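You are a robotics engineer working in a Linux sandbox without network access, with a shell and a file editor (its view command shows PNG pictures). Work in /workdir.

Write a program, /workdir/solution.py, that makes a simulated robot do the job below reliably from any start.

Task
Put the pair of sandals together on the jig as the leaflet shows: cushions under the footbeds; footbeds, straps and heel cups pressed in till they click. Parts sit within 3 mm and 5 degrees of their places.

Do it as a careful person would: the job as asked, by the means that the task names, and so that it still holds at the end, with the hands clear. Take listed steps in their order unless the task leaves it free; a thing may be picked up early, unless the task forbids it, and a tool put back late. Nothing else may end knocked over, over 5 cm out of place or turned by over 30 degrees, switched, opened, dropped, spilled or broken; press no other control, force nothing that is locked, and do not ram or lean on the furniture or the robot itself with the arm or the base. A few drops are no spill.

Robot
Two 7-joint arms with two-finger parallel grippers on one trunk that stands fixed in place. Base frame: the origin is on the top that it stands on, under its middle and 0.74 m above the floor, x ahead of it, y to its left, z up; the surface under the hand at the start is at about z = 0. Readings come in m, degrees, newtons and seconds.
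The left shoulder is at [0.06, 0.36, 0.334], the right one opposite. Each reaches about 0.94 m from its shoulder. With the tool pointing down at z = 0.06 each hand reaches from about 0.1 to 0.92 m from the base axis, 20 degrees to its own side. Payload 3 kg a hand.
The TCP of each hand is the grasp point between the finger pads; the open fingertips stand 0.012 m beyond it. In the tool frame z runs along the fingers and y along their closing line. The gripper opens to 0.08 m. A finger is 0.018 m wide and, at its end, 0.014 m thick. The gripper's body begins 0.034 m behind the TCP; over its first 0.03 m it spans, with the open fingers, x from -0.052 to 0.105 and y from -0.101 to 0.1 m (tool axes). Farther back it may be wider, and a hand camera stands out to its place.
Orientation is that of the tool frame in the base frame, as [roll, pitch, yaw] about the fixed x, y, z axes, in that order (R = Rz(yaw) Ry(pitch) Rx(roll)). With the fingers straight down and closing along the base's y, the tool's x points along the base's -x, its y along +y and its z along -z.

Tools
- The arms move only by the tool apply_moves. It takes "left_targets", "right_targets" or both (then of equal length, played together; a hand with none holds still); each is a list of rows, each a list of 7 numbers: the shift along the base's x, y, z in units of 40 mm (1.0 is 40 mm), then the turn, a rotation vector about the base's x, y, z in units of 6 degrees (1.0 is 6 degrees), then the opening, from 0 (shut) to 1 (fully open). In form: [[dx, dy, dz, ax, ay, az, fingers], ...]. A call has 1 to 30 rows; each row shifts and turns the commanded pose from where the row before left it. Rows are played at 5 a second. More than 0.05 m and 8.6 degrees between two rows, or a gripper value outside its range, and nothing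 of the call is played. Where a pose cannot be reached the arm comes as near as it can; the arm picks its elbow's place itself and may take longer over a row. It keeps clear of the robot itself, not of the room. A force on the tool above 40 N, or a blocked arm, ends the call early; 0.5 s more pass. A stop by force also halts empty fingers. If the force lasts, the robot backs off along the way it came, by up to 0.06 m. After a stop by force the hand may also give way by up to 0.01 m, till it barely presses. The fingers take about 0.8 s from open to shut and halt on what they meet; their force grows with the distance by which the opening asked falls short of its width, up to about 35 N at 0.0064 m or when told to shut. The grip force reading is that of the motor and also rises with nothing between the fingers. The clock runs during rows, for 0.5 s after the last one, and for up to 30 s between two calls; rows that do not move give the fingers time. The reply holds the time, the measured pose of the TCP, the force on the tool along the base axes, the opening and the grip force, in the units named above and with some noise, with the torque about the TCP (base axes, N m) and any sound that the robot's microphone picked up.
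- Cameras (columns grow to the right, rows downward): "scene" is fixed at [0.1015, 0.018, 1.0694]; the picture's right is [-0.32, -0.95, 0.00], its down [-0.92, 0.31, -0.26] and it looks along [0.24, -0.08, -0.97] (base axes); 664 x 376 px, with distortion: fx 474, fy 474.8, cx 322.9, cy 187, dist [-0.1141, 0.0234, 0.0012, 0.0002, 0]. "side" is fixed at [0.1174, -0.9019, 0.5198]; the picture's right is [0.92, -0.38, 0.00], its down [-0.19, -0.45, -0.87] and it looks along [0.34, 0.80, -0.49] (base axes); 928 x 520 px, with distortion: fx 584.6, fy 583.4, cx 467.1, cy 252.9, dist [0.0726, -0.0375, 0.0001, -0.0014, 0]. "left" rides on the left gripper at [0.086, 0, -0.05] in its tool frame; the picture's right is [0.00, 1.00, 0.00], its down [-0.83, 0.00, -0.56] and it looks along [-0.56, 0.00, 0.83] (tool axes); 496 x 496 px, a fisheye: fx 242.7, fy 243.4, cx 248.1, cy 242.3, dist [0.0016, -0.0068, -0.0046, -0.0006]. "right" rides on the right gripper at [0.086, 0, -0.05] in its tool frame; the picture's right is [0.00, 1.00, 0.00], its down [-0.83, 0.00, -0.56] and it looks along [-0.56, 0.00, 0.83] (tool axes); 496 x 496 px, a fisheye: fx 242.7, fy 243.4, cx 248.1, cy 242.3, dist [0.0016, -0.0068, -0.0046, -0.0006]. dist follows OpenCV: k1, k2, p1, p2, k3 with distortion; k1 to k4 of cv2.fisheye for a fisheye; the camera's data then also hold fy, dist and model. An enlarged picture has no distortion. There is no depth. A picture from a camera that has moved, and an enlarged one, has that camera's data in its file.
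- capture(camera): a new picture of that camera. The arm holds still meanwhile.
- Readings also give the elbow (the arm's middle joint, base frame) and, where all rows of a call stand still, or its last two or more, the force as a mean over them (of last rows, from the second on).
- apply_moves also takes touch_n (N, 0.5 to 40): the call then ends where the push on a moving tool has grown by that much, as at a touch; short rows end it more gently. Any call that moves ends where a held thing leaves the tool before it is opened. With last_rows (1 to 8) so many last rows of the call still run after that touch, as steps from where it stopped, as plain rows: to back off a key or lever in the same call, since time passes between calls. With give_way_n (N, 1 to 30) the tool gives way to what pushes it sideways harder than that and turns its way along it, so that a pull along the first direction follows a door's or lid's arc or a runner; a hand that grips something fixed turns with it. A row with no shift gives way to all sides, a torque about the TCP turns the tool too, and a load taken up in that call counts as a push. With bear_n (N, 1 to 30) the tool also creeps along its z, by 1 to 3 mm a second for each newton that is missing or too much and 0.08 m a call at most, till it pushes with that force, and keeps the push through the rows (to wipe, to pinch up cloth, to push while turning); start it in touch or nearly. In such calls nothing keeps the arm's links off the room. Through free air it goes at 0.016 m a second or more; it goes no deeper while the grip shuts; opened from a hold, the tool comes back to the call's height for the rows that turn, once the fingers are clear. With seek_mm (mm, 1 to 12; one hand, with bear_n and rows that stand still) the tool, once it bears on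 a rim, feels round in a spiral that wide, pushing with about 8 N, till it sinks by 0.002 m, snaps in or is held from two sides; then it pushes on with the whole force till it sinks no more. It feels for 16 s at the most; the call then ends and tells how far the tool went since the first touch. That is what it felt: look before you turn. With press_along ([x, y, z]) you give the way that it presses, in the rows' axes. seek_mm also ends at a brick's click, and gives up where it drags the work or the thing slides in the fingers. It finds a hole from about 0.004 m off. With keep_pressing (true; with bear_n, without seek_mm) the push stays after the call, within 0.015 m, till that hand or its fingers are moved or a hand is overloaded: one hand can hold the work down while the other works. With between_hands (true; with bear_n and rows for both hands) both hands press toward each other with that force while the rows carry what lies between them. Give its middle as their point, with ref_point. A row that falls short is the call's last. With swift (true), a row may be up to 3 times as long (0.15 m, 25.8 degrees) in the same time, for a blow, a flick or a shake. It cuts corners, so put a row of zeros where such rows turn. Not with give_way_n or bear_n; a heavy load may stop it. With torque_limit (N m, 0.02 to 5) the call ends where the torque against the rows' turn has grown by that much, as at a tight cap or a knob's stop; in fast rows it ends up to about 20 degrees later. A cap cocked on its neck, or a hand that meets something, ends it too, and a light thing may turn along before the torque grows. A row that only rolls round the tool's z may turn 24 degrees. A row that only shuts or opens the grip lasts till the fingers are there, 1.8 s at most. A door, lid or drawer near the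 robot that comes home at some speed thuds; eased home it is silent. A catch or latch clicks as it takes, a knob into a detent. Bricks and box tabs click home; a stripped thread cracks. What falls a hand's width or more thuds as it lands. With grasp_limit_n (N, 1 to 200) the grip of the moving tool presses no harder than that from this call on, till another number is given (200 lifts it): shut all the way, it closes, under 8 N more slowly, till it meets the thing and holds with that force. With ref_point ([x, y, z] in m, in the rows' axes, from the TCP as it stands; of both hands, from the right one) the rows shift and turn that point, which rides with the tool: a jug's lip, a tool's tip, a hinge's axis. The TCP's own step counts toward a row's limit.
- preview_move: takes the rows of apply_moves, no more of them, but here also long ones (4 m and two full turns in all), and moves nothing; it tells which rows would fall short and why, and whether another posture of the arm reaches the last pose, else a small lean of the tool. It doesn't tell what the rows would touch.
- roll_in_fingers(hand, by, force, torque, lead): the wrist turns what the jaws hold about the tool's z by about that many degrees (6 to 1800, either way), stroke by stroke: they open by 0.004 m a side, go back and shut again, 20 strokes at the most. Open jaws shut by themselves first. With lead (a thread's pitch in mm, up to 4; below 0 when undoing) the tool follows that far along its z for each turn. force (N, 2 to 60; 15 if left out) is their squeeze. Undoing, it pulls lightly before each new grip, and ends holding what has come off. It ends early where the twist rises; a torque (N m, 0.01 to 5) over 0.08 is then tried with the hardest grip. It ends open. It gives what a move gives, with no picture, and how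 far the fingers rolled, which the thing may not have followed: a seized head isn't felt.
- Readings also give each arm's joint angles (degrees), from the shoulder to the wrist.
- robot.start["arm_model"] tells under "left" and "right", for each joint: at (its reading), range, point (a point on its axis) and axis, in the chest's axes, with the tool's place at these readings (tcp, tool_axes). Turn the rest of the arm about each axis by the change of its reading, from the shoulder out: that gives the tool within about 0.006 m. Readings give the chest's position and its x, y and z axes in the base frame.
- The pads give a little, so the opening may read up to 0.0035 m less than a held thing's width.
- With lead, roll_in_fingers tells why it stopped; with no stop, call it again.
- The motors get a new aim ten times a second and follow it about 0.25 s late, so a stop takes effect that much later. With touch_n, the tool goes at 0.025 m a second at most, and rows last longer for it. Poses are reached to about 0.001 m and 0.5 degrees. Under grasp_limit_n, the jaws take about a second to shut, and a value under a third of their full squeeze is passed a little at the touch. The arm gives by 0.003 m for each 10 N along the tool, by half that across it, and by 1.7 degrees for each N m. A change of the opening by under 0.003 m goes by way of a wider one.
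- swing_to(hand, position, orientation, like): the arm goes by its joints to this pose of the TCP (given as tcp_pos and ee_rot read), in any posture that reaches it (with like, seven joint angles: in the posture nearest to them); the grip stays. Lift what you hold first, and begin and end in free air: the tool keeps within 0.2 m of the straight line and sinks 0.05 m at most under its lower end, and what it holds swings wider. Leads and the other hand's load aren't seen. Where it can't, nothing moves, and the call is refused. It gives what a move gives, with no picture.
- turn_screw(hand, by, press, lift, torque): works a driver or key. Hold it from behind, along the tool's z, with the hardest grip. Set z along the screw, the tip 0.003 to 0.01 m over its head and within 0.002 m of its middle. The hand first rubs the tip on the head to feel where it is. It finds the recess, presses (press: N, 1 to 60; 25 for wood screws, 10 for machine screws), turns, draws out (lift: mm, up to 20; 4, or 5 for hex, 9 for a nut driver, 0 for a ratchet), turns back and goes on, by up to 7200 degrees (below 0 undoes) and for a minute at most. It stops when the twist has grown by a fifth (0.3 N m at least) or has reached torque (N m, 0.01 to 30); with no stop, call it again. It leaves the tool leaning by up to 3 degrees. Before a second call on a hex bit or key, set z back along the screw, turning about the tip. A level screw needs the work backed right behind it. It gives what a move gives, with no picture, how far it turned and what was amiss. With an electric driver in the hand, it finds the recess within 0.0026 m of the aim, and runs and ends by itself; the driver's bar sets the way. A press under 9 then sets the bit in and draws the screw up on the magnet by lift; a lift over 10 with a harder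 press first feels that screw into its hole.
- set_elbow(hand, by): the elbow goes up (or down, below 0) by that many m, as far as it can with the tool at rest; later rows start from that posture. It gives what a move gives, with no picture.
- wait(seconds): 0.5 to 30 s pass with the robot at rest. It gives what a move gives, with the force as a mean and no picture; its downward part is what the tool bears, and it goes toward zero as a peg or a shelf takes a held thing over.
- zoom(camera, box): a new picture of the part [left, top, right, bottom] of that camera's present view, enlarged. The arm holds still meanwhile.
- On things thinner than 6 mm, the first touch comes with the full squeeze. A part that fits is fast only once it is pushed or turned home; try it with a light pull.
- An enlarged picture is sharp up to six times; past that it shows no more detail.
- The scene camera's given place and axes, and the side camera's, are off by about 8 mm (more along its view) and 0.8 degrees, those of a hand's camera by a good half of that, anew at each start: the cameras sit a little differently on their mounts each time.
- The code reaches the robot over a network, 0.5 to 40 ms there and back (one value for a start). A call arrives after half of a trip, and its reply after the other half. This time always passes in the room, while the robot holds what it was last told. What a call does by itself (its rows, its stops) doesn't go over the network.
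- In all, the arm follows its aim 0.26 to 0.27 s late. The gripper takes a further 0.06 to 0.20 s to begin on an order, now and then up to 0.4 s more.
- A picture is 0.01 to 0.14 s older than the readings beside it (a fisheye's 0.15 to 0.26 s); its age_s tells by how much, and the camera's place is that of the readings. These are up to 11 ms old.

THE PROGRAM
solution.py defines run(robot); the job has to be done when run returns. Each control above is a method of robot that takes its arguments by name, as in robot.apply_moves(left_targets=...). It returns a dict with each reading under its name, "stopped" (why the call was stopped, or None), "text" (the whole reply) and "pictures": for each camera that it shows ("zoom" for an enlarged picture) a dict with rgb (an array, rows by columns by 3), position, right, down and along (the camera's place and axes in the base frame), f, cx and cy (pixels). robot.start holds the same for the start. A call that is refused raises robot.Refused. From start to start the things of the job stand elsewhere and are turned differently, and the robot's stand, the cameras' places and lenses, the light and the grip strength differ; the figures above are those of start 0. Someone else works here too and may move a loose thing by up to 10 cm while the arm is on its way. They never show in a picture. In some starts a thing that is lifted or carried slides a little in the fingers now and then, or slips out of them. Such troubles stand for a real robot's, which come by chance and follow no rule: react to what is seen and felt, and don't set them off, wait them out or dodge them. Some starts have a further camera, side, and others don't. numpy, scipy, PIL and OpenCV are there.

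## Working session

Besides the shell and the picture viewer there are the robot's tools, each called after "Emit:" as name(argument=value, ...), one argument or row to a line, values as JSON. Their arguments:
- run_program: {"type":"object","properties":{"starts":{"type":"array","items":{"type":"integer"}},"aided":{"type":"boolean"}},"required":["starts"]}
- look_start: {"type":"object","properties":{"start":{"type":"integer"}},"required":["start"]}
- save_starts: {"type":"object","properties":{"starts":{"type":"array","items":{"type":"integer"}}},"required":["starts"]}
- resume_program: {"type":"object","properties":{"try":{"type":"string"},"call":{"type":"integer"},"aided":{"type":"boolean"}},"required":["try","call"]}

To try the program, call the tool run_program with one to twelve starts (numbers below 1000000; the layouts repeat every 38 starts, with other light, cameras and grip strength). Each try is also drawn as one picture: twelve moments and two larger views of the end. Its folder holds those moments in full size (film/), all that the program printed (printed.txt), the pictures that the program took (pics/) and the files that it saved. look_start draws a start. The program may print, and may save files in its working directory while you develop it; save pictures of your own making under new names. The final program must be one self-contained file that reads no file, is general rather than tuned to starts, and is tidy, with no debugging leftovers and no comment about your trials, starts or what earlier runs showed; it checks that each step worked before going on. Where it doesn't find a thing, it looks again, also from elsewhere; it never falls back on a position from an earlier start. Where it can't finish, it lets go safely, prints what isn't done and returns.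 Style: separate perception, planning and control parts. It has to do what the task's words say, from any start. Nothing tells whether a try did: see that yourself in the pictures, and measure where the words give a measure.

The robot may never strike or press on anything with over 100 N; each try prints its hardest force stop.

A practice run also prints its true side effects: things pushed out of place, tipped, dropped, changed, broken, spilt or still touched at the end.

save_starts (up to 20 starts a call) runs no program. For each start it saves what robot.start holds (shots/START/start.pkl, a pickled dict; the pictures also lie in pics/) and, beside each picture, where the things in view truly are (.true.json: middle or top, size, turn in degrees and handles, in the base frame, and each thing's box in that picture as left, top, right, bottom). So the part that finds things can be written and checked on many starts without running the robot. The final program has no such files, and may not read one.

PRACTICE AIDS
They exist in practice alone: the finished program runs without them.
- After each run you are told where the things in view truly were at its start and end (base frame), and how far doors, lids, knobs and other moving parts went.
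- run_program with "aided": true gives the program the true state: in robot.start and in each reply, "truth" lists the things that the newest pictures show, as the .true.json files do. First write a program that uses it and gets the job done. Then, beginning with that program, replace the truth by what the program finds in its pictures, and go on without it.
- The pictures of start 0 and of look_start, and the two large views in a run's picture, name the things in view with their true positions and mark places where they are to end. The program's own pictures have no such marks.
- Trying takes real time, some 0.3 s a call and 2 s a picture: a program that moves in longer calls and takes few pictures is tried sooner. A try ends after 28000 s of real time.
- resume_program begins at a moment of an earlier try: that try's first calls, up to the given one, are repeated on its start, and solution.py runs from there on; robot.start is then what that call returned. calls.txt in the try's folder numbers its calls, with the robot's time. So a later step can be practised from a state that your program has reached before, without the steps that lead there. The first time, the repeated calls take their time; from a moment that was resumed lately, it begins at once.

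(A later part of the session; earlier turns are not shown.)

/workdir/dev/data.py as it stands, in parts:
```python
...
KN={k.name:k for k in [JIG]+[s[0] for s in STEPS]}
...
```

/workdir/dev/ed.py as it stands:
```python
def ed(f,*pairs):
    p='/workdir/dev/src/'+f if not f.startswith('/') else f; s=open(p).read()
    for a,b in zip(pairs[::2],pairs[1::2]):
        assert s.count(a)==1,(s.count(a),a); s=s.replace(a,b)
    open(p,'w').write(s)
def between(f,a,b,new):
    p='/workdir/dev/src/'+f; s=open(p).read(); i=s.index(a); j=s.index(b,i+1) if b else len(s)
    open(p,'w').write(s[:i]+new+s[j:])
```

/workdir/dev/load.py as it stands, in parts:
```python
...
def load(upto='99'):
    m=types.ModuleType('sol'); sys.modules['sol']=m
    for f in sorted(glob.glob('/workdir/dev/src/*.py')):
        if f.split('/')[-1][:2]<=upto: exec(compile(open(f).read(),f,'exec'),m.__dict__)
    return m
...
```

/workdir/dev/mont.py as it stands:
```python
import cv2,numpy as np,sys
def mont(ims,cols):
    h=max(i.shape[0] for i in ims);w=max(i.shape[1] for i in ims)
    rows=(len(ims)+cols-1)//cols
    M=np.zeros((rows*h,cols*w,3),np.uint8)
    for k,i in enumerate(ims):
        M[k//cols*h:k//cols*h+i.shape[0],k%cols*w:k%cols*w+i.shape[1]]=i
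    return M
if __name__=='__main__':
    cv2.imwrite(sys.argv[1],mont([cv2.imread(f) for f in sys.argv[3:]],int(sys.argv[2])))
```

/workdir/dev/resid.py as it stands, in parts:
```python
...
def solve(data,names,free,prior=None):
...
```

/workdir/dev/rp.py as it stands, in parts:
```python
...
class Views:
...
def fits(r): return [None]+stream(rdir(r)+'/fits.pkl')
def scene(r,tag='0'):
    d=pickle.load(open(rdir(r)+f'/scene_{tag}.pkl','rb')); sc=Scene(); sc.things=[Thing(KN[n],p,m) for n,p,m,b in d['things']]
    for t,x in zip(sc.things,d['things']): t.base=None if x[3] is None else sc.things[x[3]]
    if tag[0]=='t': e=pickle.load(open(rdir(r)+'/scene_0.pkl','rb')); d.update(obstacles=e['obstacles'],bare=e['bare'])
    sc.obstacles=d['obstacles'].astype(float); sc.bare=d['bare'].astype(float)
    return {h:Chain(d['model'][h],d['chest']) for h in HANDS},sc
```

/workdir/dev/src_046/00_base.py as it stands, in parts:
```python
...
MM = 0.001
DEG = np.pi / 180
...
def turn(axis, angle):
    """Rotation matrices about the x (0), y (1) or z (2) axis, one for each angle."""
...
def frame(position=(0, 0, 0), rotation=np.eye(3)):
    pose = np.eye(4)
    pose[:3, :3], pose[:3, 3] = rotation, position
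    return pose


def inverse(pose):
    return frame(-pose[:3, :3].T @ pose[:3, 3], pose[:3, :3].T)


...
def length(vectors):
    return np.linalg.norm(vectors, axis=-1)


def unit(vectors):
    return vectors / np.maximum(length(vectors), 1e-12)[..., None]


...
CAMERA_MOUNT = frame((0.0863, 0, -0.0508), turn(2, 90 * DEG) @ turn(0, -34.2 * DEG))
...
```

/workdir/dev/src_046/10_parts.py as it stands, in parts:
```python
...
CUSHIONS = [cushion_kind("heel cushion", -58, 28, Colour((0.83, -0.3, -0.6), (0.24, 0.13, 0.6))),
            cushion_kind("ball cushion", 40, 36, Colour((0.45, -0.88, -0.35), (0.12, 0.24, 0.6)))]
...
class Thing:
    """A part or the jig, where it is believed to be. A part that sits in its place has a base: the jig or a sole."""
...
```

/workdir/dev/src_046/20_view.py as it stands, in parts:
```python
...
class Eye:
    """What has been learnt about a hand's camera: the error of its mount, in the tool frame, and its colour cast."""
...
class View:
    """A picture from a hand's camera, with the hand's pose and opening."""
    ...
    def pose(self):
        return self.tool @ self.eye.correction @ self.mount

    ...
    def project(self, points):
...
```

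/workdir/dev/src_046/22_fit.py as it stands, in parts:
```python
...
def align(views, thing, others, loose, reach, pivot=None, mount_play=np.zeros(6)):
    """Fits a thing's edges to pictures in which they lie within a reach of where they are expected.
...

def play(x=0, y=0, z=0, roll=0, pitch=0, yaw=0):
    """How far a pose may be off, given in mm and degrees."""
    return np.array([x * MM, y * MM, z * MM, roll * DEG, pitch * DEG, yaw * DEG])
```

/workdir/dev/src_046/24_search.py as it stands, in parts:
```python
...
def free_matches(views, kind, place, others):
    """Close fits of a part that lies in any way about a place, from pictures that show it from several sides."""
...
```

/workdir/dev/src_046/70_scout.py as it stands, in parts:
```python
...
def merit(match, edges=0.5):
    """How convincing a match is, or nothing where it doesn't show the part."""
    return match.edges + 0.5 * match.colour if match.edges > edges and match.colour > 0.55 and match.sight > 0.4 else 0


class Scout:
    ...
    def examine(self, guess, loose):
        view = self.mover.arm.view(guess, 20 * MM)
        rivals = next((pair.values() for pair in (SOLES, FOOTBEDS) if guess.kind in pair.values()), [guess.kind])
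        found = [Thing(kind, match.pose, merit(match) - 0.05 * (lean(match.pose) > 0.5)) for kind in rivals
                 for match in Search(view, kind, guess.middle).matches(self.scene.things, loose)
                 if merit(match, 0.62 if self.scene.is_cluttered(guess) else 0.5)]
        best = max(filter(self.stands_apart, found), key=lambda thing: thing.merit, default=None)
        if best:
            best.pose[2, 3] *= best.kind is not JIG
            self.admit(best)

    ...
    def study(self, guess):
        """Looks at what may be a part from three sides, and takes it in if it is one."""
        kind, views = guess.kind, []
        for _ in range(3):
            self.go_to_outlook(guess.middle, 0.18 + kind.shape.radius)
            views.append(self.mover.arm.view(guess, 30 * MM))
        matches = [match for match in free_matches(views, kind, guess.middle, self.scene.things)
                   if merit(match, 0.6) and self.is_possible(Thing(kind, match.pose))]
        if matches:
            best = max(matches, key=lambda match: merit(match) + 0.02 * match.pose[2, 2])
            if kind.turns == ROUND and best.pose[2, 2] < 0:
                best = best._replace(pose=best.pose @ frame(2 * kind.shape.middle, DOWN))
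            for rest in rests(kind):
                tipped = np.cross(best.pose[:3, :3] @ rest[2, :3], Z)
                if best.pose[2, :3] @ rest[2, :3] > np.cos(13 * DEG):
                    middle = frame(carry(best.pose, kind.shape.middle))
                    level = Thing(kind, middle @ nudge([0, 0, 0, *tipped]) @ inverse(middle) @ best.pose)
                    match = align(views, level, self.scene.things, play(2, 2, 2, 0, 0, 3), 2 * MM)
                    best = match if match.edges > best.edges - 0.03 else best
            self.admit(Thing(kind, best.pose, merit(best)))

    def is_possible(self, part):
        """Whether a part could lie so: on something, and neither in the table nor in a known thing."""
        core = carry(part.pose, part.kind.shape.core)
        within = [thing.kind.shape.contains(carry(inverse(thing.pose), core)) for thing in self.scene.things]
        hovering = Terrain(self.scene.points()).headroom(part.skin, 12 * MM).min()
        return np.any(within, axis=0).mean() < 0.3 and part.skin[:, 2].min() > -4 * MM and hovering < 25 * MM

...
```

Emit:
save_starts(
  starts=[126],
)

```text
shots/126: start.pkl, pics/000_scene.true.json, pics/000_right.true.json, pics/000_left.true.json, pics/000_side.true.json
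```

```bash
cd /workdir/runs/047_start126/pics && python - <<'E'
import pickle,cv2,numpy as np,json,glob
s=pickle.load(open('/workdir/shots/126/start.pkl','rb')); print(s['arm_model']['left']['point'][0],s['chest position'])
L=['823_zoom','829_zoom','835_zoom','836_left','840_zoom','870_zoom','871_right','875_zoom','942_zoom','943_right','976_left','980_zoom']
ims=[]
for n in L:
    im=cv2.resize(cv2.imread(n+'.png'),(320,320)); cv2.putText(im,n,(3,14),0,.5,(0,255,255),1); ims.append(im); print(n,json.load(open(n+'.json'))['position'])
cv2.imwrite('/tmp/c.png',np.vstack([np.hstack(ims[i:i+4]) for i in (0,4,8)]))
E
```

```text
[0.06, 0.36, 0.0] [-0.0, -0.0, 0.334]
823_zoom [0.3078, 0.4582, 0.2031]
829_zoom [0.2738, 0.3764, 0.1886]
835_zoom [0.3353, 0.3515, 0.1426]
836_left [0.3353, 0.3515, 0.1426]
840_zoom [0.3349, 0.3486, 0.1128]
870_zoom [0.3421, 0.3333, 0.1195]
871_right [0.3421, 0.3333, 0.1195]
875_zoom [0.3406, 0.3369, 0.0918]
942_zoom [0.3313, 0.3332, 0.1064]
943_right [0.3313, 0.3332, 0.1064]
976_left [0.3579, 0.5184, 0.1407]
980_zoom [0.3573, 0.5184, 0.1049]
```

View /tmp/c.png

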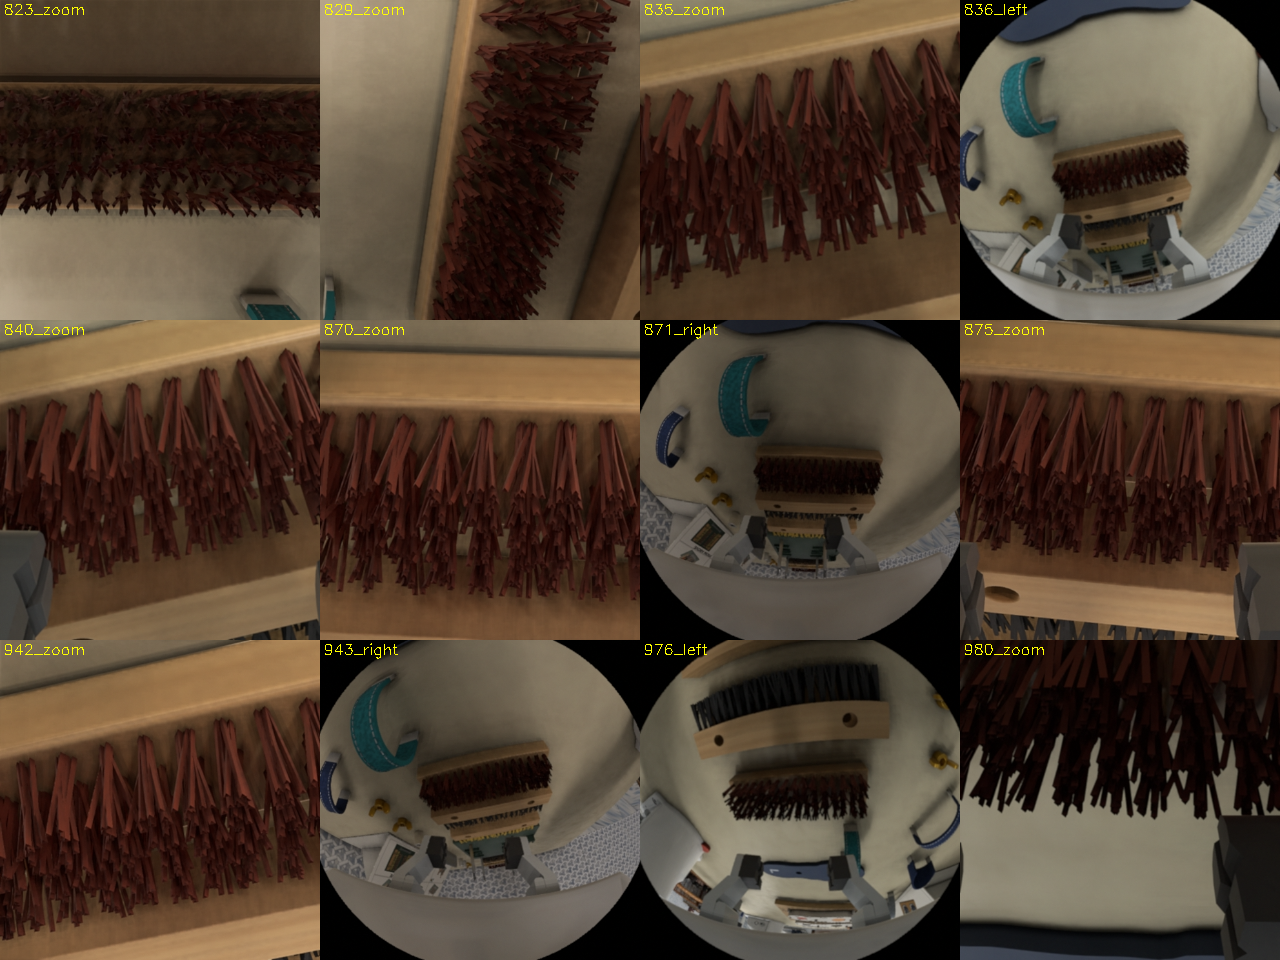

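```bash
cd /workdir/dev && cat > t_chance.py <<'E'
from rp import *
import json,re
def chance(views,kind,pose):
    return np.median([align(views,Thing(kind,frame(7*MM*w)@pose),[],play(),0).edges for w in turn(2,np.arange(6)*60*DEG)@X])
V=[]; eye=Eye()
for n in ('823','826','829'):
    p=json.load(open(f'/workdir/runs/047_start126/pics/{n}_zoom.json')); p['rgb']=cv2.imread(f'/workdir/runs/047_start126/pics/{n}_zoom.png')[...,::-1].copy()
    cam=frame(p['position'],np.transpose([p['right'],p['down'],p['along']])); V.append(View(p,eye,cam@inverse(CAMERA_MOUNT),.08))
k=CUSHIONS[0]
A=np.zeros((3,3));b=np.zeros(3)
for v in V:
    d=unit(v.pose[:3,:3]@np.r_[(v.size/2-v.centre)/v.focal,1]); P=np.eye(3)-np.outer(d,d); A+=P; b+=P@v.pose[:3,3]
c=np.linalg.solve(A,b); print(c)
for m in sorted(free_matches(V,k,c,[]),key=lambda m:-m.edges)[:4]: print('brush %.2f %.2f chance %.2f'%(m.edges,m.colour,chance(V,k,m.pose)))
O=[]
for f in sorted(glob.glob('/workdir/runs/0[34]*/dev.txt')):
    r=f.split('/')[3]
    if int(r[:3])<36: continue
    ns=[(int(m.group(1)),m.group(0)) for m in re.finditer(r'#(\d+) study.*',open(f).read())]
    if not ns: continue
    Fs=fits(r); Vs=Views(r)
    for n,l in ns:
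        F=Fs[n]; kind=KN[F['kind']]; pose,e,c,s=F['out']
        if e<.55: continue
        t=re.search(r'TRUE-err \[(.*?)\]',l); err=length(np.array(t.group(1).split(),float)) if t else -1
        O.append((e-chance([Vs[i] for i in F['views']],kind,pose),e,c,err,r,n,kind.name))
print(len(O))
for o in sorted(O)[:30]: print('%.2f e%.2f c%.2f err %.0f'%o[:4],*o[4:])
E
timeout 550 python t_chance.py
```

```text
[ 0.333  0.443 -0.012]
brush 0.63 0.44 chance 0.58
brush 0.62 0.45 chance 0.57
brush 0.61 0.44 chance 0.60
brush 0.61 0.43 chance 0.58
56
0.42 e0.74 c0.86 err 1 038_start52 151 ankle strap
0.50 e0.76 c0.89 err 1 038_start39 191 ankle strap
0.50 e0.84 c0.87 err 1 038_start39 168 ankle strap
0.51 e0.78 c0.92 err 1 042_start62 110 ankle strap
0.51 e0.73 c0.96 err 1 043_start59 131 heel cup
0.52 e0.74 c0.92 err 1 042_start71 104 ankle strap
0.52 e0.73 c0.86 err 2 038_start39 134 ankle strap
0.52 e0.77 c0.88 err 1 043_start74 131 ankle strap
0.53 e0.65 c0.91 err 1 038_start39 141 ankle strap
0.53 e0.83 c0.92 err 1 039_start74 12 instep strap
0.53 e0.75 c0.96 err 1 042_start58 122 heel cup
0.54 e0.74 c0.97 err 1 042_start64 105 ankle strap
0.54 e0.76 c0.91 err 1 038_start47 109 ankle strap
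0.54 e0.74 c0.98 err 1 042_start65 110 heel cup
0.56 e0.74 c0.92 err 1 038_start42 33 ball cushion
0.56 e0.73 c0.87 err 1 042_start60 88 toe strap
0.58 e0.83 c0.81 err 0 044_start72 4 left sole
0.58 e0.81 c0.84 err 1 038_start52 123 ankle strap
0.58 e0.81 c0.85 err 1 045_start79 4 left sole
0.59 e0.74 c0.55 err 3 044_start81 61 heel cushion
0.60 e0.85 c0.81 err 1 038_start48 16 right sole
0.60 e0.79 c0.92 err 0 046_start86 13 right sole
0.60 e0.85 c0.98 err 1 042_start56 118 heel cup
0.61 e0.80 c0.89 err 0 038_start52 6 left sole
0.61 e0.75 c0.90 err 1 044_start75 51 ball cushion
0.61 e0.83 c0.85 err 0 043_start53 4 left sole
0.61 e0.74 c0.92 err 1 038_start47 47 heel cushion
0.61 e0.82 c0.85 err 1 044_start79 4 left sole
0.62 e0.82 c0.84 err 0 045_start82 4 left sole
0.62 e0.75 c0.82 err 2 044_start79 57 heel cushion
```

```bash
cd /workdir/dev && cat > t_chance2.py <<'E'
from rp import *
def chance(views,kind,pose):
    return np.median([align(views,Thing(kind,frame(7*MM*w)@pose),[],play(),0).edges for w in turn(2,np.arange(6)*60*DEG)@X])
O=[]
for f in sorted(glob.glob('/workdir/runs/04[23]*/dev.txt')):
    r=f.split('/')[3]; t0=float(next(l for l in open(f) if 'step ===' in l).split()[0])
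    ch,sc=scene(r); Vs=Views(r)
    for i in range(1,len(Vs)+1):
        if Vs.D[i-1]['time']>t0: break
        if Vs.D[i-1]['distortion'] is not None or Vs.D[i-1]['tool'][2,3]<.36: continue
        v=Vs[i]
        for t in sc.things:
            px=v.project(t.sparse_skin)
            if length(px.mean(0)-v.size/2)<.12*v.size.max() and np.ptp(px,axis=0).max()>.25*v.size.max():
                m=align([v],t,[],play(2,2,.5,0,0,2),2*MM)
                if m.edges>.5: O.append((m.edges-chance([v],t.kind,m.pose),m.edges,r,i,t.kind.name))
print(len(O))
for o in sorted(O)[:25]: print('%.2f e%.2f'%o[:2],*o[2:])
E
timeout 550 python t_chance2.py
```

```text
374
0.40 e0.51 043_start74 5 jig
0.43 e0.59 042_start45 59 ankle strap
0.44 e0.58 042_start45 58 ankle strap
0.46 e0.63 043_start46 56 ankle strap
0.46 e0.69 042_start64 32 toe strap
0.47 e0.64 043_start53 56 ankle strap
0.47 e0.65 043_start77 54 ankle strap
0.47 e0.63 043_start53 47 ankle strap
0.48 e0.62 043_start74 49 ankle strap
0.48 e0.63 043_start67 50 ankle strap
0.49 e0.78 042_start56 61 toe strap
0.49 e0.80 043_start67 58 instep strap
0.49 e0.59 043_start46 55 ankle strap
0.50 e0.66 043_start67 40 ankle strap
0.50 e0.66 042_start62 49 ankle strap
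0.50 e0.63 043_start67 3 jig
0.50 e0.70 043_start46 33 toe strap
0.51 e0.68 042_start56 44 ankle strap
0.51 e0.65 043_start59 57 ankle strap
0.51 e0.73 043_start57 36 instep strap
0.51 e0.66 042_start54 45 ankle strap
0.51 e0.67 042_start60 46 ball cushion
0.51 e0.72 043_start44 32 toe strap
0.51 e0.73 043_start57 75 heel cup
0.51 e0.72 042_start71 77 heel cup
```

```bash
cd /workdir/dev && python - <<'E'
from ed import *
ed('22_fit.py',"""def play(x=0""","""def stands_out(views, thing):
    \"\"\"Whether a thing's edges are met clearly better in its place than beside it, which isn't so in a busy pattern.\"\"\"
    shifts = np.r_[[np.zeros(3)], turn(2, np.arange(6) * 60 * DEG) @ X * 7 * MM]
    here, *beside = (align(views, Thing(thing.kind, frame(shift) @ thing.pose), [], play(), 0).edges for shift in shifts)
    return here > np.median(beside) + 0.22


def play(x=0""")
ed('70_scout.py',
"""        best = max(filter(self.stands_apart, found), key=lambda thing: thing.merit, default=None)
        if best:
""","""        best = max(filter(self.stands_apart, found), key=lambda thing: thing.merit, default=None)
        if best and stands_out([view], best):
""",
"""        matches = [match for match in free_matches(views, kind, guess.middle, self.scene.things)
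                   if merit(match, 0.6) and self.is_possible(Thing(kind, match.pose))]
""","""        matches = [match for match in free_matches(views, kind, guess.middle, self.scene.things) if merit(match, 0.6)
                   and self.is_possible(part := Thing(kind, match.pose)) and stands_out(views, part)]
""")
E
awk 'length>120{print FILENAME": "$0}' src/*.py
```

```text
src/22_fit.py:     here, *beside = (align(views, Thing(thing.kind, frame(shift) @ thing.pose), [], play(), 0).edges for shift in shifts)
```

```bash
cd /workdir/dev && python - <<'E'
from ed import *
between('22_fit.py','def stands_out','def play(','''def stands_out(views, thing, others):
    """Whether a thing's edges are met clearly better in its place than beside it, which isn't so in a busy pattern."""
    poses = [thing.pose] + [frame(7 * MM * way) @ thing.pose for way in turn(2, np.arange(6) * 60 * DEG) @ X]
    here, *beside = (align(views, Thing(thing.kind, pose), others, play(), 0).edges for pose in poses)
    return here > np.median(beside) + 0.22


''')
ed('70_scout.py',"stands_out([view], best)","stands_out([view], best, self.scene.things)",
"""        matches = [match for match in free_matches(views, kind, guess.middle, self.scene.things) if merit(match, 0.6)
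                   and self.is_possible(part := Thing(kind, match.pose)) and stands_out(views, part)]
""","""        matches = [match for match in free_matches(views, kind, guess.middle, others) if merit(match, 0.6)
                   and self.is_possible(part := Thing(kind, match.pose)) and stands_out(views, part, others)]
""",
"kind, views = guess.kind, []","kind, others, views = guess.kind, self.scene.things, []",
"match = align(views, level, self.scene.things, play","match = align(views, level, others, play")
E
awk 'length>120{print FILENAME": "$0}' src/*.py; ./build.sh
```

```text
2466 ../solution.py
```

Emit:
run_program(
  starts=[148,151,153,154,158,159,160,164,167,168,169,188],
  aided=true,
)

```text
start 148: the program ran to its end; ended at 860 s after 777 calls; force stops 0; side effects: none; picture: runs/049_start148/film.png
truly, at the start (base frame, m): sandal jig middle [0.335, 0.01, 0.016], turned -90.0 degrees; left sandal sole middle [0.32, 0.183, 0.014], turned 0.0 degrees; heel cushion middle [0.1, 0.227, 0.005], turned 11.0 degrees; ball cushion middle [0.285, 0.383, 0.005], turned 17.0 degrees; right sandal sole middle [0.322, -0.158, 0.014], turned 0.0 degrees; heel cushion middle [0.325, -0.304, 0.005], turned 45.0 degrees; ball cushion middle [0.398, -0.259, 0.005], turned -100.0 degrees; left footbed middle [0.317, 0.292, 0.004], turned 1.0 degrees; toe strap middle [0.491, 0.264, 0.022], turned 26.0 degrees; instep strap middle [0.445, 0.426, 0.028], turned 101.0 degrees; ankle strap middle [0.454, 0.169, 0.032], turned 0.0 degrees; heel cup middle [0.177, 0.194, 0.026], turned 141.0 degrees; right footbed middle [0.107, -0.226, 0.004], turned 0.0 degrees; toe strap middle [0.484, -0.315, 0.022], turned -150.0 degrees; instep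 strap middle [0.369, -0.35, 0.028], turned 90.0 degrees; ankle strap middle [0.454, -0.159, 0.032], turned 8.0 degrees
truly, at the end (base frame, m): sandal jig middle [0.335, 0.01, 0.016], turned -90.0 degrees; left sandal sole middle [0.343, 0.066, 0.035], turned 0.0 degrees; ball cushion middle [0.383, 0.066, 0.036], turned 60.0 degrees; right sandal sole middle [0.342, -0.047, 0.035], turned -1.0 degrees; heel cushion middle [0.284, -0.046, 0.036], turned 103.0 degrees; ball cushion middle [0.381, -0.047, 0.036], turned -130.0 degrees; left footbed middle [0.344, 0.066, 0.045], turned 0.0 degrees; toe strap middle [0.385, 0.066, 0.052], turned 0.0 degrees; instep strap middle [0.343, 0.066, 0.058], turned 0.0 degrees; ankle strap middle [0.303, 0.066, 0.062], turned 0.0 degrees; heel cup middle [0.265, 0.066, 0.056], turned 0.0 degrees; right footbed middle [0.342, -0.047, 0.045], turned -1.0 degrees; toe strap middle [0.384, -0.047, 0.052], turned 179.0 degrees; instep strap middle [0.342, -0.047, 0.058], turned 179.0 degrees; ankle strap middle [0.302, -0.046, 0.062], turned -1.0 degrees; heel cup middle [0.264, -0.046, 0.056], turned -1.0 degrees
Trying again: the left footbed isn't where it was.
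Both sandals are together.

start 151: the program ran to its end; ended at 811 s after 730 calls; force stops 0; side effects: none; picture: runs/049_start151/film.png
truly, at the start (base frame, m): sandal jig middle [0.335, -0.29, 0.016], turned -90.0 degrees; left sandal sole middle [0.308, -0.116, 0.014], turned 4.0 degrees; heel cushion middle [0.15, 0.064, 0.005], turned 174.0 degrees; ball cushion middle [0.422, 0.046, 0.005], turned 59.0 degrees; right sandal sole middle [0.343, -0.468, 0.014], turned 2.0 degrees; heel cushion middle [0.596, -0.54, 0.005], turned 147.0 degrees; ball cushion middle [0.196, -0.644, 0.005], turned 84.0 degrees; left footbed middle [0.26, -0.023, 0.004], turned 0.0 degrees; toe strap middle [0.624, 0.026, 0.022], turned -180.0 degrees; instep strap middle [0.465, -0.028, 0.028], turned -133.0 degrees; ankle strap middle [0.503, -0.242, 0.032], turned -13.0 degrees; heel cup middle [0.07, 0.092, 0.026], turned -125.0 degrees; right footbed middle [0.358, -0.629, 0.004], turned -93.0 degrees; toe strap middle [0.491, -0.572, 0.022], turned -122.0 degrees; instep strap middle [0.49, -0.437, 0.028], turned -175.0 degrees; ankle strap middle [0.488, -0.313, 0.032], turned 11.0 degrees
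truly, at the end (base frame, m): sandal jig middle [0.335, -0.29, 0.016], turned -90.0 degrees; left sandal sole middle [0.344, -0.234, 0.035], turned 0.0 degrees; heel cushion middle [0.286, -0.234, 0.036], turned -158.0 degrees; ball cushion middle [0.384, -0.233, 0.036], turned 90.0 degrees; right sandal sole middle [0.343, -0.347, 0.035], turned 0.0 degrees; heel cushion middle [0.285, -0.346, 0.036], turned 173.0 degrees; ball cushion middle [0.383, -0.348, 0.036], turned -155.0 degrees; left footbed middle [0.345, -0.234, 0.045], turned 1.0 degrees; toe strap middle [0.386, -0.234, 0.052], turned -179.0 degrees; instep strap middle [0.344, -0.234, 0.058], turned -179.0 degrees; ankle strap middle [0.304, -0.234, 0.062], turned 0.0 degrees; heel cup middle [0.267, -0.235, 0.056], turned 1.0 degrees; right footbed middle [0.343, -0.347, 0.045], turned 0.0 degrees; toe strap middle [0.385, -0.347, 0.052], turned 180.0 degrees; instep strap middle [0.343, -0.347, 0.058], turned 180.0 degrees; ankle strap middle [0.303, -0.347, 0.062], turned 0.0 degrees
Both sandals are together.

start 153: the program ran to its end; ended at 882 s after 770 calls; force stops 0; side effects: none; picture: runs/049_start153/film.png
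truly, at the start (base frame, m): sandal jig middle [0.335, -0.39, 0.016], turned -90.0 degrees; left sandal sole middle [0.333, -0.214, 0.014], turned -1.0 degrees; heel cushion middle [0.258, -0.055, 0.005], turned -15.0 degrees; ball cushion middle [0.503, -0.05, 0.005], turned -38.0 degrees; right sandal sole middle [0.285, -0.575, 0.014], turned 5.0 degrees; heel cushion middle [0.354, -0.762, 0.005], turned -133.0 degrees; ball cushion middle [0.141, -0.672, 0.005], turned -12.0 degrees; left footbed middle [0.335, -0.122, 0.004], turned 0.0 degrees; toe strap middle [0.501, 0.013, 0.022], turned -101.0 degrees; instep strap middle [0.426, -0.061, 0.028], turned 92.0 degrees; ankle strap middle [0.489, -0.296, 0.032], turned 13.0 degrees; heel cup middle [0.517, -0.12, 0.026], turned 24.0 degrees; right footbed middle [0.465, -0.707, 0.004], turned 95.0 degrees; toe strap middle [0.278, -0.738, 0.022], turned 1.0 degrees; instep strap middle [0.495, -0.565, 0.028], turned -11.0 degrees; ankle strap middle [0.437, -0.56, 0.032], turned 8.0 degrees
truly, at the end (base frame, m): sandal jig middle [0.335, -0.39, 0.016], turned -90.0 degrees; left sandal sole middle [0.343, -0.334, 0.035], turned -1.0 degrees; heel cushion middle [0.286, -0.333, 0.036], turned -107.0 degrees; ball cushion middle [0.384, -0.335, 0.036], turned -82.0 degrees; right sandal sole middle [0.345, -0.445, 0.035], turned 0.0 degrees; heel cushion middle [0.287, -0.445, 0.036], turned -44.0 degrees; ball cushion middle [0.385, -0.446, 0.036], turned 153.0 degrees; left footbed middle [0.344, -0.334, 0.045], turned 0.0 degrees; toe strap middle [0.385, -0.334, 0.052], turned 179.0 degrees; instep strap middle [0.343, -0.334, 0.058], turned -1.0 degrees; ankle strap middle [0.303, -0.333, 0.062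], turned -1.0 degrees; heel cup middle [0.266, -0.333, 0.056], turned -1.0 degrees; right footbed middle [0.345, -0.445, 0.045], turned 0.0 degrees; toe strap middle [0.387, -0.446, 0.052], turned 0.0 degrees; instep strap middle [0.345, -0.446, 0.058], turned 180.0 degrees; ankle strap middle [0.305, -0.445, 0.062], turned 0.0 degrees
Both sandals are together.

start 154: the program ran to its end; ended at 1057 s after 886 calls; force stops 0; side effects: none; picture: runs/049_start154/film.png
truly, at the start (base frame, m): sandal jig middle [0.285, -0.19, 0.016], turned -90.0 degrees; left sandal sole middle [0.278, -0.017, 0.014], turned -3.0 degrees; heel cushion middle [0.404, 0.185, 0.005], turned 35.0 degrees; ball cushion middle [0.145, 0.069, 0.005], turned 120.0 degrees; right sandal sole middle [0.238, -0.359, 0.014], turned 0.0 degrees; heel cushion middle [0.463, -0.478, 0.005], turned 53.0 degrees; ball cushion middle [0.279, -0.569, 0.005], turned -101.0 degrees; left footbed middle [0.276, 0.082, 0.004], turned 0.0 degrees; toe strap middle [0.435, 0.097, 0.022], turned -173.0 degrees; instep strap middle [0.513, 0.161, 0.028], turned 60.0 degrees; ankle strap middle [0.456, -0.18, 0.032], turned -9.0 degrees; heel cup middle [0.309, 0.159, 0.026], turned -35.0 degrees; right footbed middle [0.261, -0.49, 0.004], turned 0.0 degrees; toe strap middle [0.542, -0.404, 0.022], turned 18.0 degrees; instep strap middle [0.441, -0.339, 0.028], turned -10.0 degrees; ankle strap middle [0.445, -0.253, 0.032], turned 3.0 degrees
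truly, at the end (base frame, m): sandal jig middle [0.285, -0.19, 0.016], turned -90.0 degrees; left sandal sole middle [0.293, -0.135, 0.035], turned 0.0 degrees; heel cushion middle [0.235, -0.134, 0.036], turned -25.0 degrees; ball cushion middle [0.333, -0.134, 0.036], turned 30.0 degrees; right sandal sole middle [0.294, -0.246, 0.035], turned 0.0 degrees; heel cushion middle [0.236, -0.247, 0.036], turned 86.0 degrees; ball cushion middle [0.333, -0.247, 0.036], turned 123.0 degrees; left footbed middle [0.294, -0.135, 0.045], turned 0.0 degrees; toe strap middle [0.335, -0.134, 0.052], turned -180.0 degrees; instep strap middle [0.293, -0.134, 0.058], turned 0.0 degrees; ankle strap middle [0.253, -0.135, 0.062], turned 0.0 degrees; heel cup middle [0.216, -0.135, 0.056], turned 0.0 degrees; right footbed middle [0.294, -0.246, 0.045], turned 0.0 degrees; toe strap middle [0.336, -0.246, 0.052], turned 0.0 degrees; instep strap middle [0.294, -0.246, 0.058], turned 0.0 degrees; ankle strap middle [0.254, -0.246, 0.062], turned 0.0 degrees
Trying again: the right sole slipped out of the fingers.
Trying again: the heel cushion slipped out of the fingers.
Trying again: the heel cup isn't where it was.
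Both sandals are together.

start 158: the program ran to its end; ended at 869 s after 813 calls; force stops 0; side effects: none; picture: runs/049_start158/film.png
truly, at the start (base frame, m): sandal jig middle [0.335, -0.19, 0.016], turned -90.0 degrees; left sandal sole middle [0.345, -0.02, 0.014], turned -2.0 degrees; heel cushion middle [0.107, -0.131, 0.005], turned 10.0 degrees; ball cushion middle [0.381, 0.071, 0.005], turned -134.0 degrees; right sandal sole middle [0.316, -0.365, 0.014], turned -4.0 degrees; heel cushion middle [0.172, -0.166, 0.005], turned 139.0 degrees; ball cushion middle [0.462, -0.519, 0.005], turned -115.0 degrees; left footbed middle [0.244, 0.116, 0.004], turned -3.0 degrees; toe strap middle [0.506, 0.152, 0.022], turned 103.0 degrees; instep strap middle [0.077, -0.052, 0.028], turned -83.0 degrees; ankle strap middle [0.486, -0.082, 0.032], turned 0.0 degrees; heel cup middle [0.433, 0.154, 0.026], turned 167.0 degrees; right footbed middle [0.305, -0.473, 0.004], turned 8.0 degrees; toe strap middle [0.602, -0.503, 0.022], turned 47.0 degrees; instep strap middle [0.467, -0.445, 0.028], turned -14.0 degrees; ankle strap middle [0.492, -0.338, 0.032], turned -16.0 degrees
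truly, at the end (base frame, m): sandal jig middle [0.335, -0.19, 0.016], turned -90.0 degrees; left sandal sole middle [0.342, -0.134, 0.035], turned 0.0 degrees; heel cushion middle [0.283, -0.134, 0.036], turned 36.0 degrees; ball cushion middle [0.381, -0.134, 0.036], turned -164.0 degrees; right sandal sole middle [0.342, -0.246, 0.035], turned 0.0 degrees; heel cushion middle [0.284, -0.246, 0.036], turned -132.0 degrees; ball cushion middle [0.382, -0.247, 0.036], turned -114.0 degrees; left footbed middle [0.342, -0.134, 0.045], turned 0.0 degrees; toe strap middle [0.384, -0.134, 0.052], turned 0.0 degrees; instep strap middle [0.342, -0.134, 0.058], turned 180.0 degrees; ankle strap middle [0.302, -0.134, 0.062], turned 0.0 degrees; heel cup middle [0.264, -0.134, 0.056], turned 0.0 degrees; right footbed middle [0.343, -0.246, 0.045], turned 0.0 degrees; toe strap middle [0.384, -0.246, 0.052], turned 0.0 degrees; instep strap middle [0.342, -0.246, 0.058], turned 0.0 degrees; ankle strap middle [0.302, -0.246, 0.062], turned 0.0 degrees
Both sandals are together.

start 159: the program ran to its end; ended at 789 s after 729 calls; force stops 0; side effects: none; picture: runs/049_start159/film.png
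truly, at the start (base frame, m): sandal jig middle [0.335, -0.14, 0.016], turned -90.0 degrees; left sandal sole middle [0.325, 0.038, 0.014], turned 0.0 degrees; heel cushion middle [0.154, 0.25, 0.005], turned -59.0 degrees; ball cushion middle [0.481, 0.141, 0.005], turned -175.0 degrees; right sandal sole middle [0.385, -0.313, 0.014], turned 3.0 degrees; heel cushion middle [0.341, -0.495, 0.005], turned 80.0 degrees; ball cushion middle [0.581, -0.408, 0.005], turned 57.0 degrees; left footbed middle [0.286, 0.164, 0.004], turned -12.0 degrees; toe strap middle [0.479, 0.022, 0.022], turned 53.0 degrees; instep strap middle [0.466, 0.24, 0.028], turned 16.0 degrees; ankle strap middle [0.49, -0.101, 0.032], turned 25.0 degrees; heel cup middle [0.559, 0.248, 0.026], turned 155.0 degrees; right footbed middle [0.286, -0.409, 0.004], turned -1.0 degrees; toe strap middle [0.502, -0.462, 0.022], turned -30.0 degrees; instep strap middle [0.419, -0.511, 0.028], turned -139.0 degrees; ankle strap middle [0.509, -0.185, 0.032], turned 3.0 degrees
truly, at the end (base frame, m): sandal jig middle [0.335, -0.14, 0.016], turned -90.0 degrees; left sandal sole middle [0.342, -0.084, 0.035], turned -1.0 degrees; ball cushion middle [0.382, -0.084, 0.036], turned 64.0 degrees; right sandal sole middle [0.344, -0.197, 0.035], turned 1.0 degrees; heel cushion middle [0.286, -0.198, 0.036], turned -69.0 degrees; ball cushion middle [0.384, -0.197, 0.036], turned 104.0 degrees; left footbed middle [0.343, -0.084, 0.045], turned -1.0 degrees; toe strap middle [0.384, -0.084, 0.052], turned -1.0 degrees; instep strap middle [0.342, -0.084, 0.058], turned -1.0 degrees; ankle strap middle [0.302, -0.084, 0.062], turned 0.0 degrees; heel cup middle [0.265, -0.083, 0.056], turned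 -1.0 degrees; right footbed middle [0.344, -0.197, 0.045], turned 1.0 degrees; toe strap middle [0.386, -0.196, 0.052], turned 1.0 degrees; instep strap middle [0.344, -0.197, 0.058], turned -179.0 degrees; ankle strap middle [0.304, -0.197, 0.062], turned 1.0 degrees; heel cup middle [0.266, -0.198, 0.056], turned 1.0 degrees
Both sandals are together.

start 160: the program ran to its end; ended at 842 s after 749 calls; force stops 1, the hardest at 40 N; side effects: none; picture: runs/049_start160/film.png
truly, at the start (base frame, m): sandal jig middle [0.335, 0.01, 0.016], turned -90.0 degrees; left sandal sole middle [0.349, 0.189, 0.014], turned -1.0 degrees; heel cushion middle [0.645, 0.277, 0.005], turned 52.0 degrees; ball cushion middle [0.358, 0.363, 0.005], turned -87.0 degrees; right sandal sole middle [0.325, -0.168, 0.014], turned 0.0 degrees; heel cushion middle [0.157, -0.288, 0.005], turned -5.0 degrees; ball cushion middle [0.237, -0.305, 0.005], turned 93.0 degrees; left footbed middle [0.326, 0.282, 0.004], turned 0.0 degrees; toe strap middle [0.543, 0.28, 0.022], turned 71.0 degrees; instep strap middle [0.496, -0.115, 0.028], turned 152.0 degrees; ankle strap middle [0.504, 0.133, 0.032], turned -19.0 degrees; heel cup middle [0.462, 0.352, 0.026], turned -22.0 degrees; right footbed middle [0.36, -0.261, 0.004], turned 0.0 degrees; toe strap middle [0.611, -0.322, 0.022], turned -168.0 degrees; instep strap middle [0.415, -0.332, 0.028], turned -75.0 degrees; ankle strap middle [0.51, -0.03, 0.032], turned 9.0 degrees
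truly, at the end (base frame, m): sandal jig middle [0.335, 0.01, 0.016], turned -90.0 degrees; left sandal sole middle [0.342, 0.066, 0.035], turned 0.0 degrees; heel cushion middle [0.284, 0.065, 0.036], turned 22.0 degrees; ball cushion middle [0.382, 0.065, 0.036], turned -28.0 degrees; right sandal sole middle [0.343, -0.046, 0.035], turned 0.0 degrees; heel cushion middle [0.285, -0.045, 0.036], turned -95.0 degrees; ball cushion middle [0.383, -0.046, 0.036], turned 92.0 degrees; left footbed middle [0.342, 0.066, 0.045], turned 0.0 degrees; toe strap middle [0.384, 0.066, 0.052], turned 0.0 degrees; instep strap middle [0.342, 0.066, 0.058], turned 180.0 degrees; ankle strap middle [0.302, 0.066, 0.062], turned 0.0 degrees; heel cup middle [0.264, 0.066, 0.056], turned -1.0 degrees; right footbed middle [0.343, -0.046, 0.045], turned -1.0 degrees; toe strap middle [0.385, -0.046, 0.052], turned -1.0 degrees; instep strap middle [0.343, -0.046, 0.058], turned 0.0 degrees; ankle strap middle [0.303, -0.046, 0.062], turned 0.0 degrees
Trying again: there is no room for the hand.
Both sandals are together.

start 164: the program ran to its end; ended at 748 s after 673 calls; force stops 0; side effects: none; picture: runs/049_start164/film.png
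truly, at the start (base frame, m): sandal jig middle [0.335, 0.01, 0.016], turned -90.0 degrees; left sandal sole middle [0.315, 0.182, 0.014], turned 0.0 degrees; heel cushion middle [0.16, 0.256, 0.005], turned -21.0 degrees; ball cushion middle [0.084, 0.221, 0.005], turned 36.0 degrees; right sandal sole middle [0.328, -0.165, 0.014], turned 2.0 degrees; heel cushion middle [0.299, -0.376, 0.005], turned -70.0 degrees; ball cushion middle [0.471, -0.358, 0.005], turned 163.0 degrees; left footbed middle [0.326, 0.287, 0.004], turned 1.0 degrees; toe strap middle [0.488, 0.401, 0.022], turned -37.0 degrees; instep strap middle [0.379, 0.364, 0.028], turned 178.0 degrees; ankle strap middle [0.505, 0.133, 0.032], turned 10.0 degrees; heel cup middle [0.507, 0.294, 0.026], turned 73.0 degrees; right footbed middle [0.314, -0.287, 0.004], turned 10.0 degrees; toe strap middle [0.602, -0.27, 0.022], turned -60.0 degrees; instep strap middle [0.492, -0.152, 0.028], turned 87.0 degrees; ankle strap middle [0.494, -0.049, 0.032], turned -6.0 degrees
truly, at the end (base frame, m): sandal jig middle [0.335, 0.01, 0.016], turned -90.0 degrees; left sandal sole middle [0.344, 0.067, 0.035], turned -1.0 degrees; ball cushion middle [0.383, 0.068, 0.036], turned -130.0 degrees; right sandal sole middle [0.342, -0.045, 0.035], turned 0.0 degrees; heel cushion middle [0.285, -0.045, 0.036], turned -129.0 degrees; ball cushion middle [0.383, -0.046, 0.036], turned 162.0 degrees; left footbed middle [0.344, 0.067, 0.045], turned 0.0 degrees; toe strap middle [0.386, 0.067, 0.052], turned 0.0 degrees; instep strap middle [0.344, 0.067, 0.058], turned 180.0 degrees; ankle strap middle [0.304, 0.068, 0.062], turned 0.0 degrees; heel cup middle [0.266, 0.068, 0.056], turned -1.0 degrees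; right footbed middle [0.343, -0.045, 0.045], turned 0.0 degrees; toe strap middle [0.384, -0.046, 0.052], turned 0.0 degrees; instep strap middle [0.342, -0.045, 0.058], turned 0.0 degrees; ankle strap middle [0.302, -0.045, 0.062], turned 0.0 degrees; heel cup middle [0.265, -0.045, 0.056], turned -1.0 degrees
Both sandals are together.

start 167: the program ran to its end; ended at 794 s after 740 calls; force stops 0; side effects: none; picture: runs/049_start167/film.png
truly, at the start (base frame, m): sandal jig middle [0.335, 0.01, 0.016], turned -90.0 degrees; left sandal sole middle [0.337, 0.187, 0.014], turned 0.0 degrees; heel cushion middle [0.183, 0.247, 0.005], turned 131.0 degrees; ball cushion middle [0.571, 0.297, 0.005], turned -179.0 degrees; right sandal sole middle [0.301, -0.167, 0.014], turned 0.0 degrees; heel cushion middle [0.176, -0.384, 0.005], turned -17.0 degrees; ball cushion middle [0.463, -0.247, 0.005], turned -17.0 degrees; left footbed middle [0.324, 0.296, 0.004], turned 12.0 degrees; toe strap middle [0.485, 0.335, 0.022], turned 37.0 degrees; instep strap middle [0.497, 0.17, 0.028], turned 14.0 degrees; ankle strap middle [0.505, 0.027, 0.032], turned 10.0 degrees; heel cup middle [0.611, 0.395, 0.026], turned -83.0 degrees; right footbed middle [0.232, -0.283, 0.004], turned -4.0 degrees; toe strap middle [0.375, -0.387, 0.022], turned 83.0 degrees; instep strap middle [0.445, -0.345, 0.028], turned -9.0 degrees; ankle strap middle [0.486, -0.079, 0.032], turned 0.0 degrees
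truly, at the end (base frame, m): sandal jig middle [0.335, 0.01, 0.016], turned -90.0 degrees; left sandal sole middle [0.345, 0.066, 0.035], turned 0.0 degrees; heel cushion middle [0.287, 0.066, 0.036], turned -169.0 degrees; ball cushion middle [0.385, 0.065, 0.036], turned -133.0 degrees; right sandal sole middle [0.343, -0.045, 0.035], turned 0.0 degrees; heel cushion middle [0.285, -0.045, 0.036], turned -75.0 degrees; ball cushion middle [0.383, -0.046, 0.036], turned -18.0 degrees; left footbed middle [0.345, 0.066, 0.045], turned 0.0 degrees; toe strap middle [0.387, 0.066, 0.052], turned 0.0 degrees; instep strap middle [0.345, 0.066, 0.058], turned 0.0 degrees; ankle strap middle [0.305, 0.066, 0.062], turned 0.0 degrees; heel cup middle [0.267, 0.065, 0.056], turned 0.0 degrees; right footbed middle [0.344, -0.045, 0.045], turned 0.0 degrees; toe strap middle [0.385, -0.046, 0.052], turned -180.0 degrees; instep strap middle [0.343, -0.046, 0.058], turned 0.0 degrees; ankle strap middle [0.303, -0.046, 0.062], turned 0.0 degrees
Both sandals are together.

start 168: the program ran to its end; ended at 801 s after 700 calls; force stops 0; side effects: none; picture: runs/049_start168/film.png
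truly, at the start (base frame, m): sandal jig middle [0.335, -0.19, 0.016], turned -90.0 degrees; left sandal sole middle [0.136, 0.123, 0.014], turned -105.0 degrees; heel cushion middle [0.584, 0.126, 0.005], turned 69.0 degrees; ball cushion middle [0.453, -0.017, 0.005], turned -52.0 degrees; right sandal sole middle [0.34, -0.368, 0.014], turned -3.0 degrees; heel cushion middle [0.309, -0.577, 0.005], turned -138.0 degrees; ball cushion middle [0.439, -0.548, 0.005], turned 32.0 degrees; left footbed middle [0.325, 0.072, 0.004], turned 9.0 degrees; toe strap middle [0.254, -0.036, 0.022], turned -52.0 degrees; instep strap middle [0.466, 0.065, 0.028], turned 135.0 degrees; ankle strap middle [0.488, -0.135, 0.032], turned 10.0 degrees; heel cup middle [0.539, 0.188, 0.026], turned 112.0 degrees; right footbed middle [0.306, -0.467, 0.004], turned 4.0 degrees; toe strap middle [0.461, -0.462, 0.022], turned 77.0 degrees; instep strap middle [0.482, -0.347, 0.028], turned -4.0 degrees; ankle strap middle [0.485, -0.257, 0.032], turned 3.0 degrees
truly, at the end (base frame, m): sandal jig middle [0.335, -0.19, 0.016], turned -90.0 degrees; left sandal sole middle [0.342, -0.134, 0.035], turned 0.0 degrees; heel cushion middle [0.285, -0.135, 0.036], turned 100.0 degrees; ball cushion middle [0.382, -0.134, 0.036], turned -141.0 degrees; right sandal sole middle [0.345, -0.246, 0.035], turned 0.0 degrees; heel cushion middle [0.287, -0.246, 0.036], turned 71.0 degrees; ball cushion middle [0.385, -0.246, 0.036], turned 74.0 degrees; left footbed middle [0.343, -0.134, 0.045], turned 1.0 degrees; toe strap middle [0.384, -0.134, 0.052], turned -180.0 degrees; instep strap middle [0.342, -0.134, 0.058], turned -179.0 degrees; ankle strap middle [0.302, -0.134, 0.062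], turned 0.0 degrees; heel cup middle [0.265, -0.134, 0.056], turned 0.0 degrees; right footbed middle [0.345, -0.246, 0.045], turned 0.0 degrees; toe strap middle [0.387, -0.246, 0.052], turned 180.0 degrees; instep strap middle [0.345, -0.246, 0.058], turned 0.0 degrees; ankle strap middle [0.305, -0.246, 0.062], turned 0.0 degrees
Trying again: the right footbed isn't where it was.
Trying again: there is no room for the hand.
Both sandals are together.

start 169: the program ran to its end; ended at 816 s after 739 calls; force stops 0; side effects: none; picture: runs/049_start169/film.png
truly, at the start (base frame, m): sandal jig middle [0.335, 0.01, 0.016], turned -90.0 degrees; left sandal sole middle [0.367, 0.183, 0.014], turned 2.0 degrees; heel cushion middle [0.185, 0.134, 0.005], turned -171.0 degrees; ball cushion middle [0.178, 0.269, 0.005], turned -53.0 degrees; right sandal sole middle [0.325, -0.168, 0.014], turned 0.0 degrees; heel cushion middle [0.291, -0.342, 0.005], turned -7.0 degrees; ball cushion middle [0.103, -0.244, 0.005], turned -75.0 degrees; left footbed middle [0.325, 0.282, 0.004], turned 0.0 degrees; toe strap middle [0.536, 0.394, 0.022], turned 56.0 degrees; instep strap middle [0.557, 0.282, 0.028], turned 128.0 degrees; ankle strap middle [0.484, 0.078, 0.032], turned -9.0 degrees; heel cup middle [0.272, 0.357, 0.026], turned 178.0 degrees; right footbed middle [0.326, -0.273, 0.004], turned 0.0 degrees; toe strap middle [0.531, -0.351, 0.022], turned 104.0 degrees; instep strap middle [0.479, -0.18, 0.028], turned -74.0 degrees; ankle strap middle [0.507, -0.115, 0.032], turned -9.0 degrees
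truly, at the end (base frame, m): sandal jig middle [0.335, 0.01, 0.016], turned -90.0 degrees; left sandal sole middle [0.343, 0.066, 0.035], turned 0.0 degrees; heel cushion middle [0.285, 0.066, 0.036], turned 129.0 degrees; ball cushion middle [0.383, 0.066, 0.036], turned 39.0 degrees; right sandal sole middle [0.343, -0.045, 0.035], turned 0.0 degrees; heel cushion middle [0.284, -0.045, 0.036], turned -2.0 degrees; ball cushion middle [0.384, -0.045, 0.036], turned -4.0 degrees; left footbed middle [0.344, 0.066, 0.045], turned 0.0 degrees; toe strap middle [0.385, 0.066, 0.052], turned 0.0 degrees; instep strap middle [0.343, 0.066, 0.058], turned -180.0 degrees; ankle strap middle [0.303, 0.066, 0.062], turned 1.0 degrees; heel cup middle [0.266, 0.066, 0.056], turned 0.0 degrees; right footbed middle [0.344, -0.045, 0.045], turned 1.0 degrees; toe strap middle [0.385, -0.045, 0.052], turned -180.0 degrees; instep strap middle [0.343, -0.045, 0.058], turned 0.0 degrees; ankle strap middle [0.303, -0.045, 0.062], turned 0.0 degrees
Both sandals are together.

start 188: the program ran to its end; ended at 1519 s after 1283 calls; force stops 1, the hardest at 40 N; side effects: none; picture: runs/049_start188/film.png
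truly, at the start (base frame, m): sandal jig middle [0.27, -0.391, 0.016], turned -1.0 degrees; left sandal sole middle [0.339, -0.21, 0.014], turned 2.0 degrees; heel cushion middle [0.094, -0.206, 0.005], turned -82.0 degrees; ball cushion middle [0.159, -0.049, 0.005], turned -106.0 degrees; right sandal sole middle [0.325, -0.568, 0.014], turned 0.0 degrees; heel cushion middle [0.498, -0.723, 0.005], turned 54.0 degrees; ball cushion middle [0.59, -0.649, 0.005], turned -172.0 degrees; left footbed middle [0.326, -0.118, 0.004], turned 0.0 degrees; toe strap middle [0.53, -0.011, 0.022], turned -96.0 degrees; instep strap middle [0.475, -0.112, 0.028], turned 55.0 degrees; ankle strap middle [0.494, -0.318, 0.032], turned -38.0 degrees; heel cup middle [0.432, -0.316, 0.026], turned -163.0 degrees; right footbed middle [0.136, -0.675, 0.004], turned 14.0 degrees; toe strap middle [0.474, -0.613, 0.022], turned 120.0 degrees; instep strap middle [0.18, -0.551, 0.028], turned 113.0 degrees; ankle strap middle [0.442, -0.479, 0.032], turned 26.0 degrees
truly, at the end (base frame, m): sandal jig middle [0.27, -0.391, 0.016], turned -1.0 degrees; left sandal sole middle [0.215, -0.382, 0.035], turned 88.0 degrees; ball cushion middle [0.217, -0.342, 0.036], turned -123.0 degrees; right sandal sole middle [0.326, -0.384, 0.035], turned 89.0 degrees; heel cushion middle [0.325, -0.443, 0.036], turned 109.0 degrees; ball cushion middle [0.327, -0.344, 0.036], turned -157.0 degrees; left footbed middle [0.215, -0.382, 0.045], turned 88.0 degrees; toe strap middle [0.216, -0.34, 0.052], turned -92.0 degrees; instep strap middle [0.215, -0.382, 0.058], turned -91.0 degrees; ankle strap middle [0.214, -0.422, 0.062], turned -92.0 degrees; heel cup middle [0.213, -0.46, 0.056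], turned 88.0 degrees; right footbed middle [0.326, -0.384, 0.045], turned 89.0 degrees; toe strap middle [0.327, -0.342, 0.052], turned 88.0 degrees; instep strap middle [0.326, -0.384, 0.058], turned 88.0 degrees; ankle strap middle [0.325, -0.424, 0.062], turned -91.0 degrees; heel cup middle [0.324, -0.462, 0.056], turned 88.0 degrees
Trying again: there is no room for the hand.
Trying again: the ball cushion doesn't go into its place.
Trying again: the left footbed slipped out of the fingers.
Trying again: the toe strap doesn't go into its place.
Both sandals are together.
```

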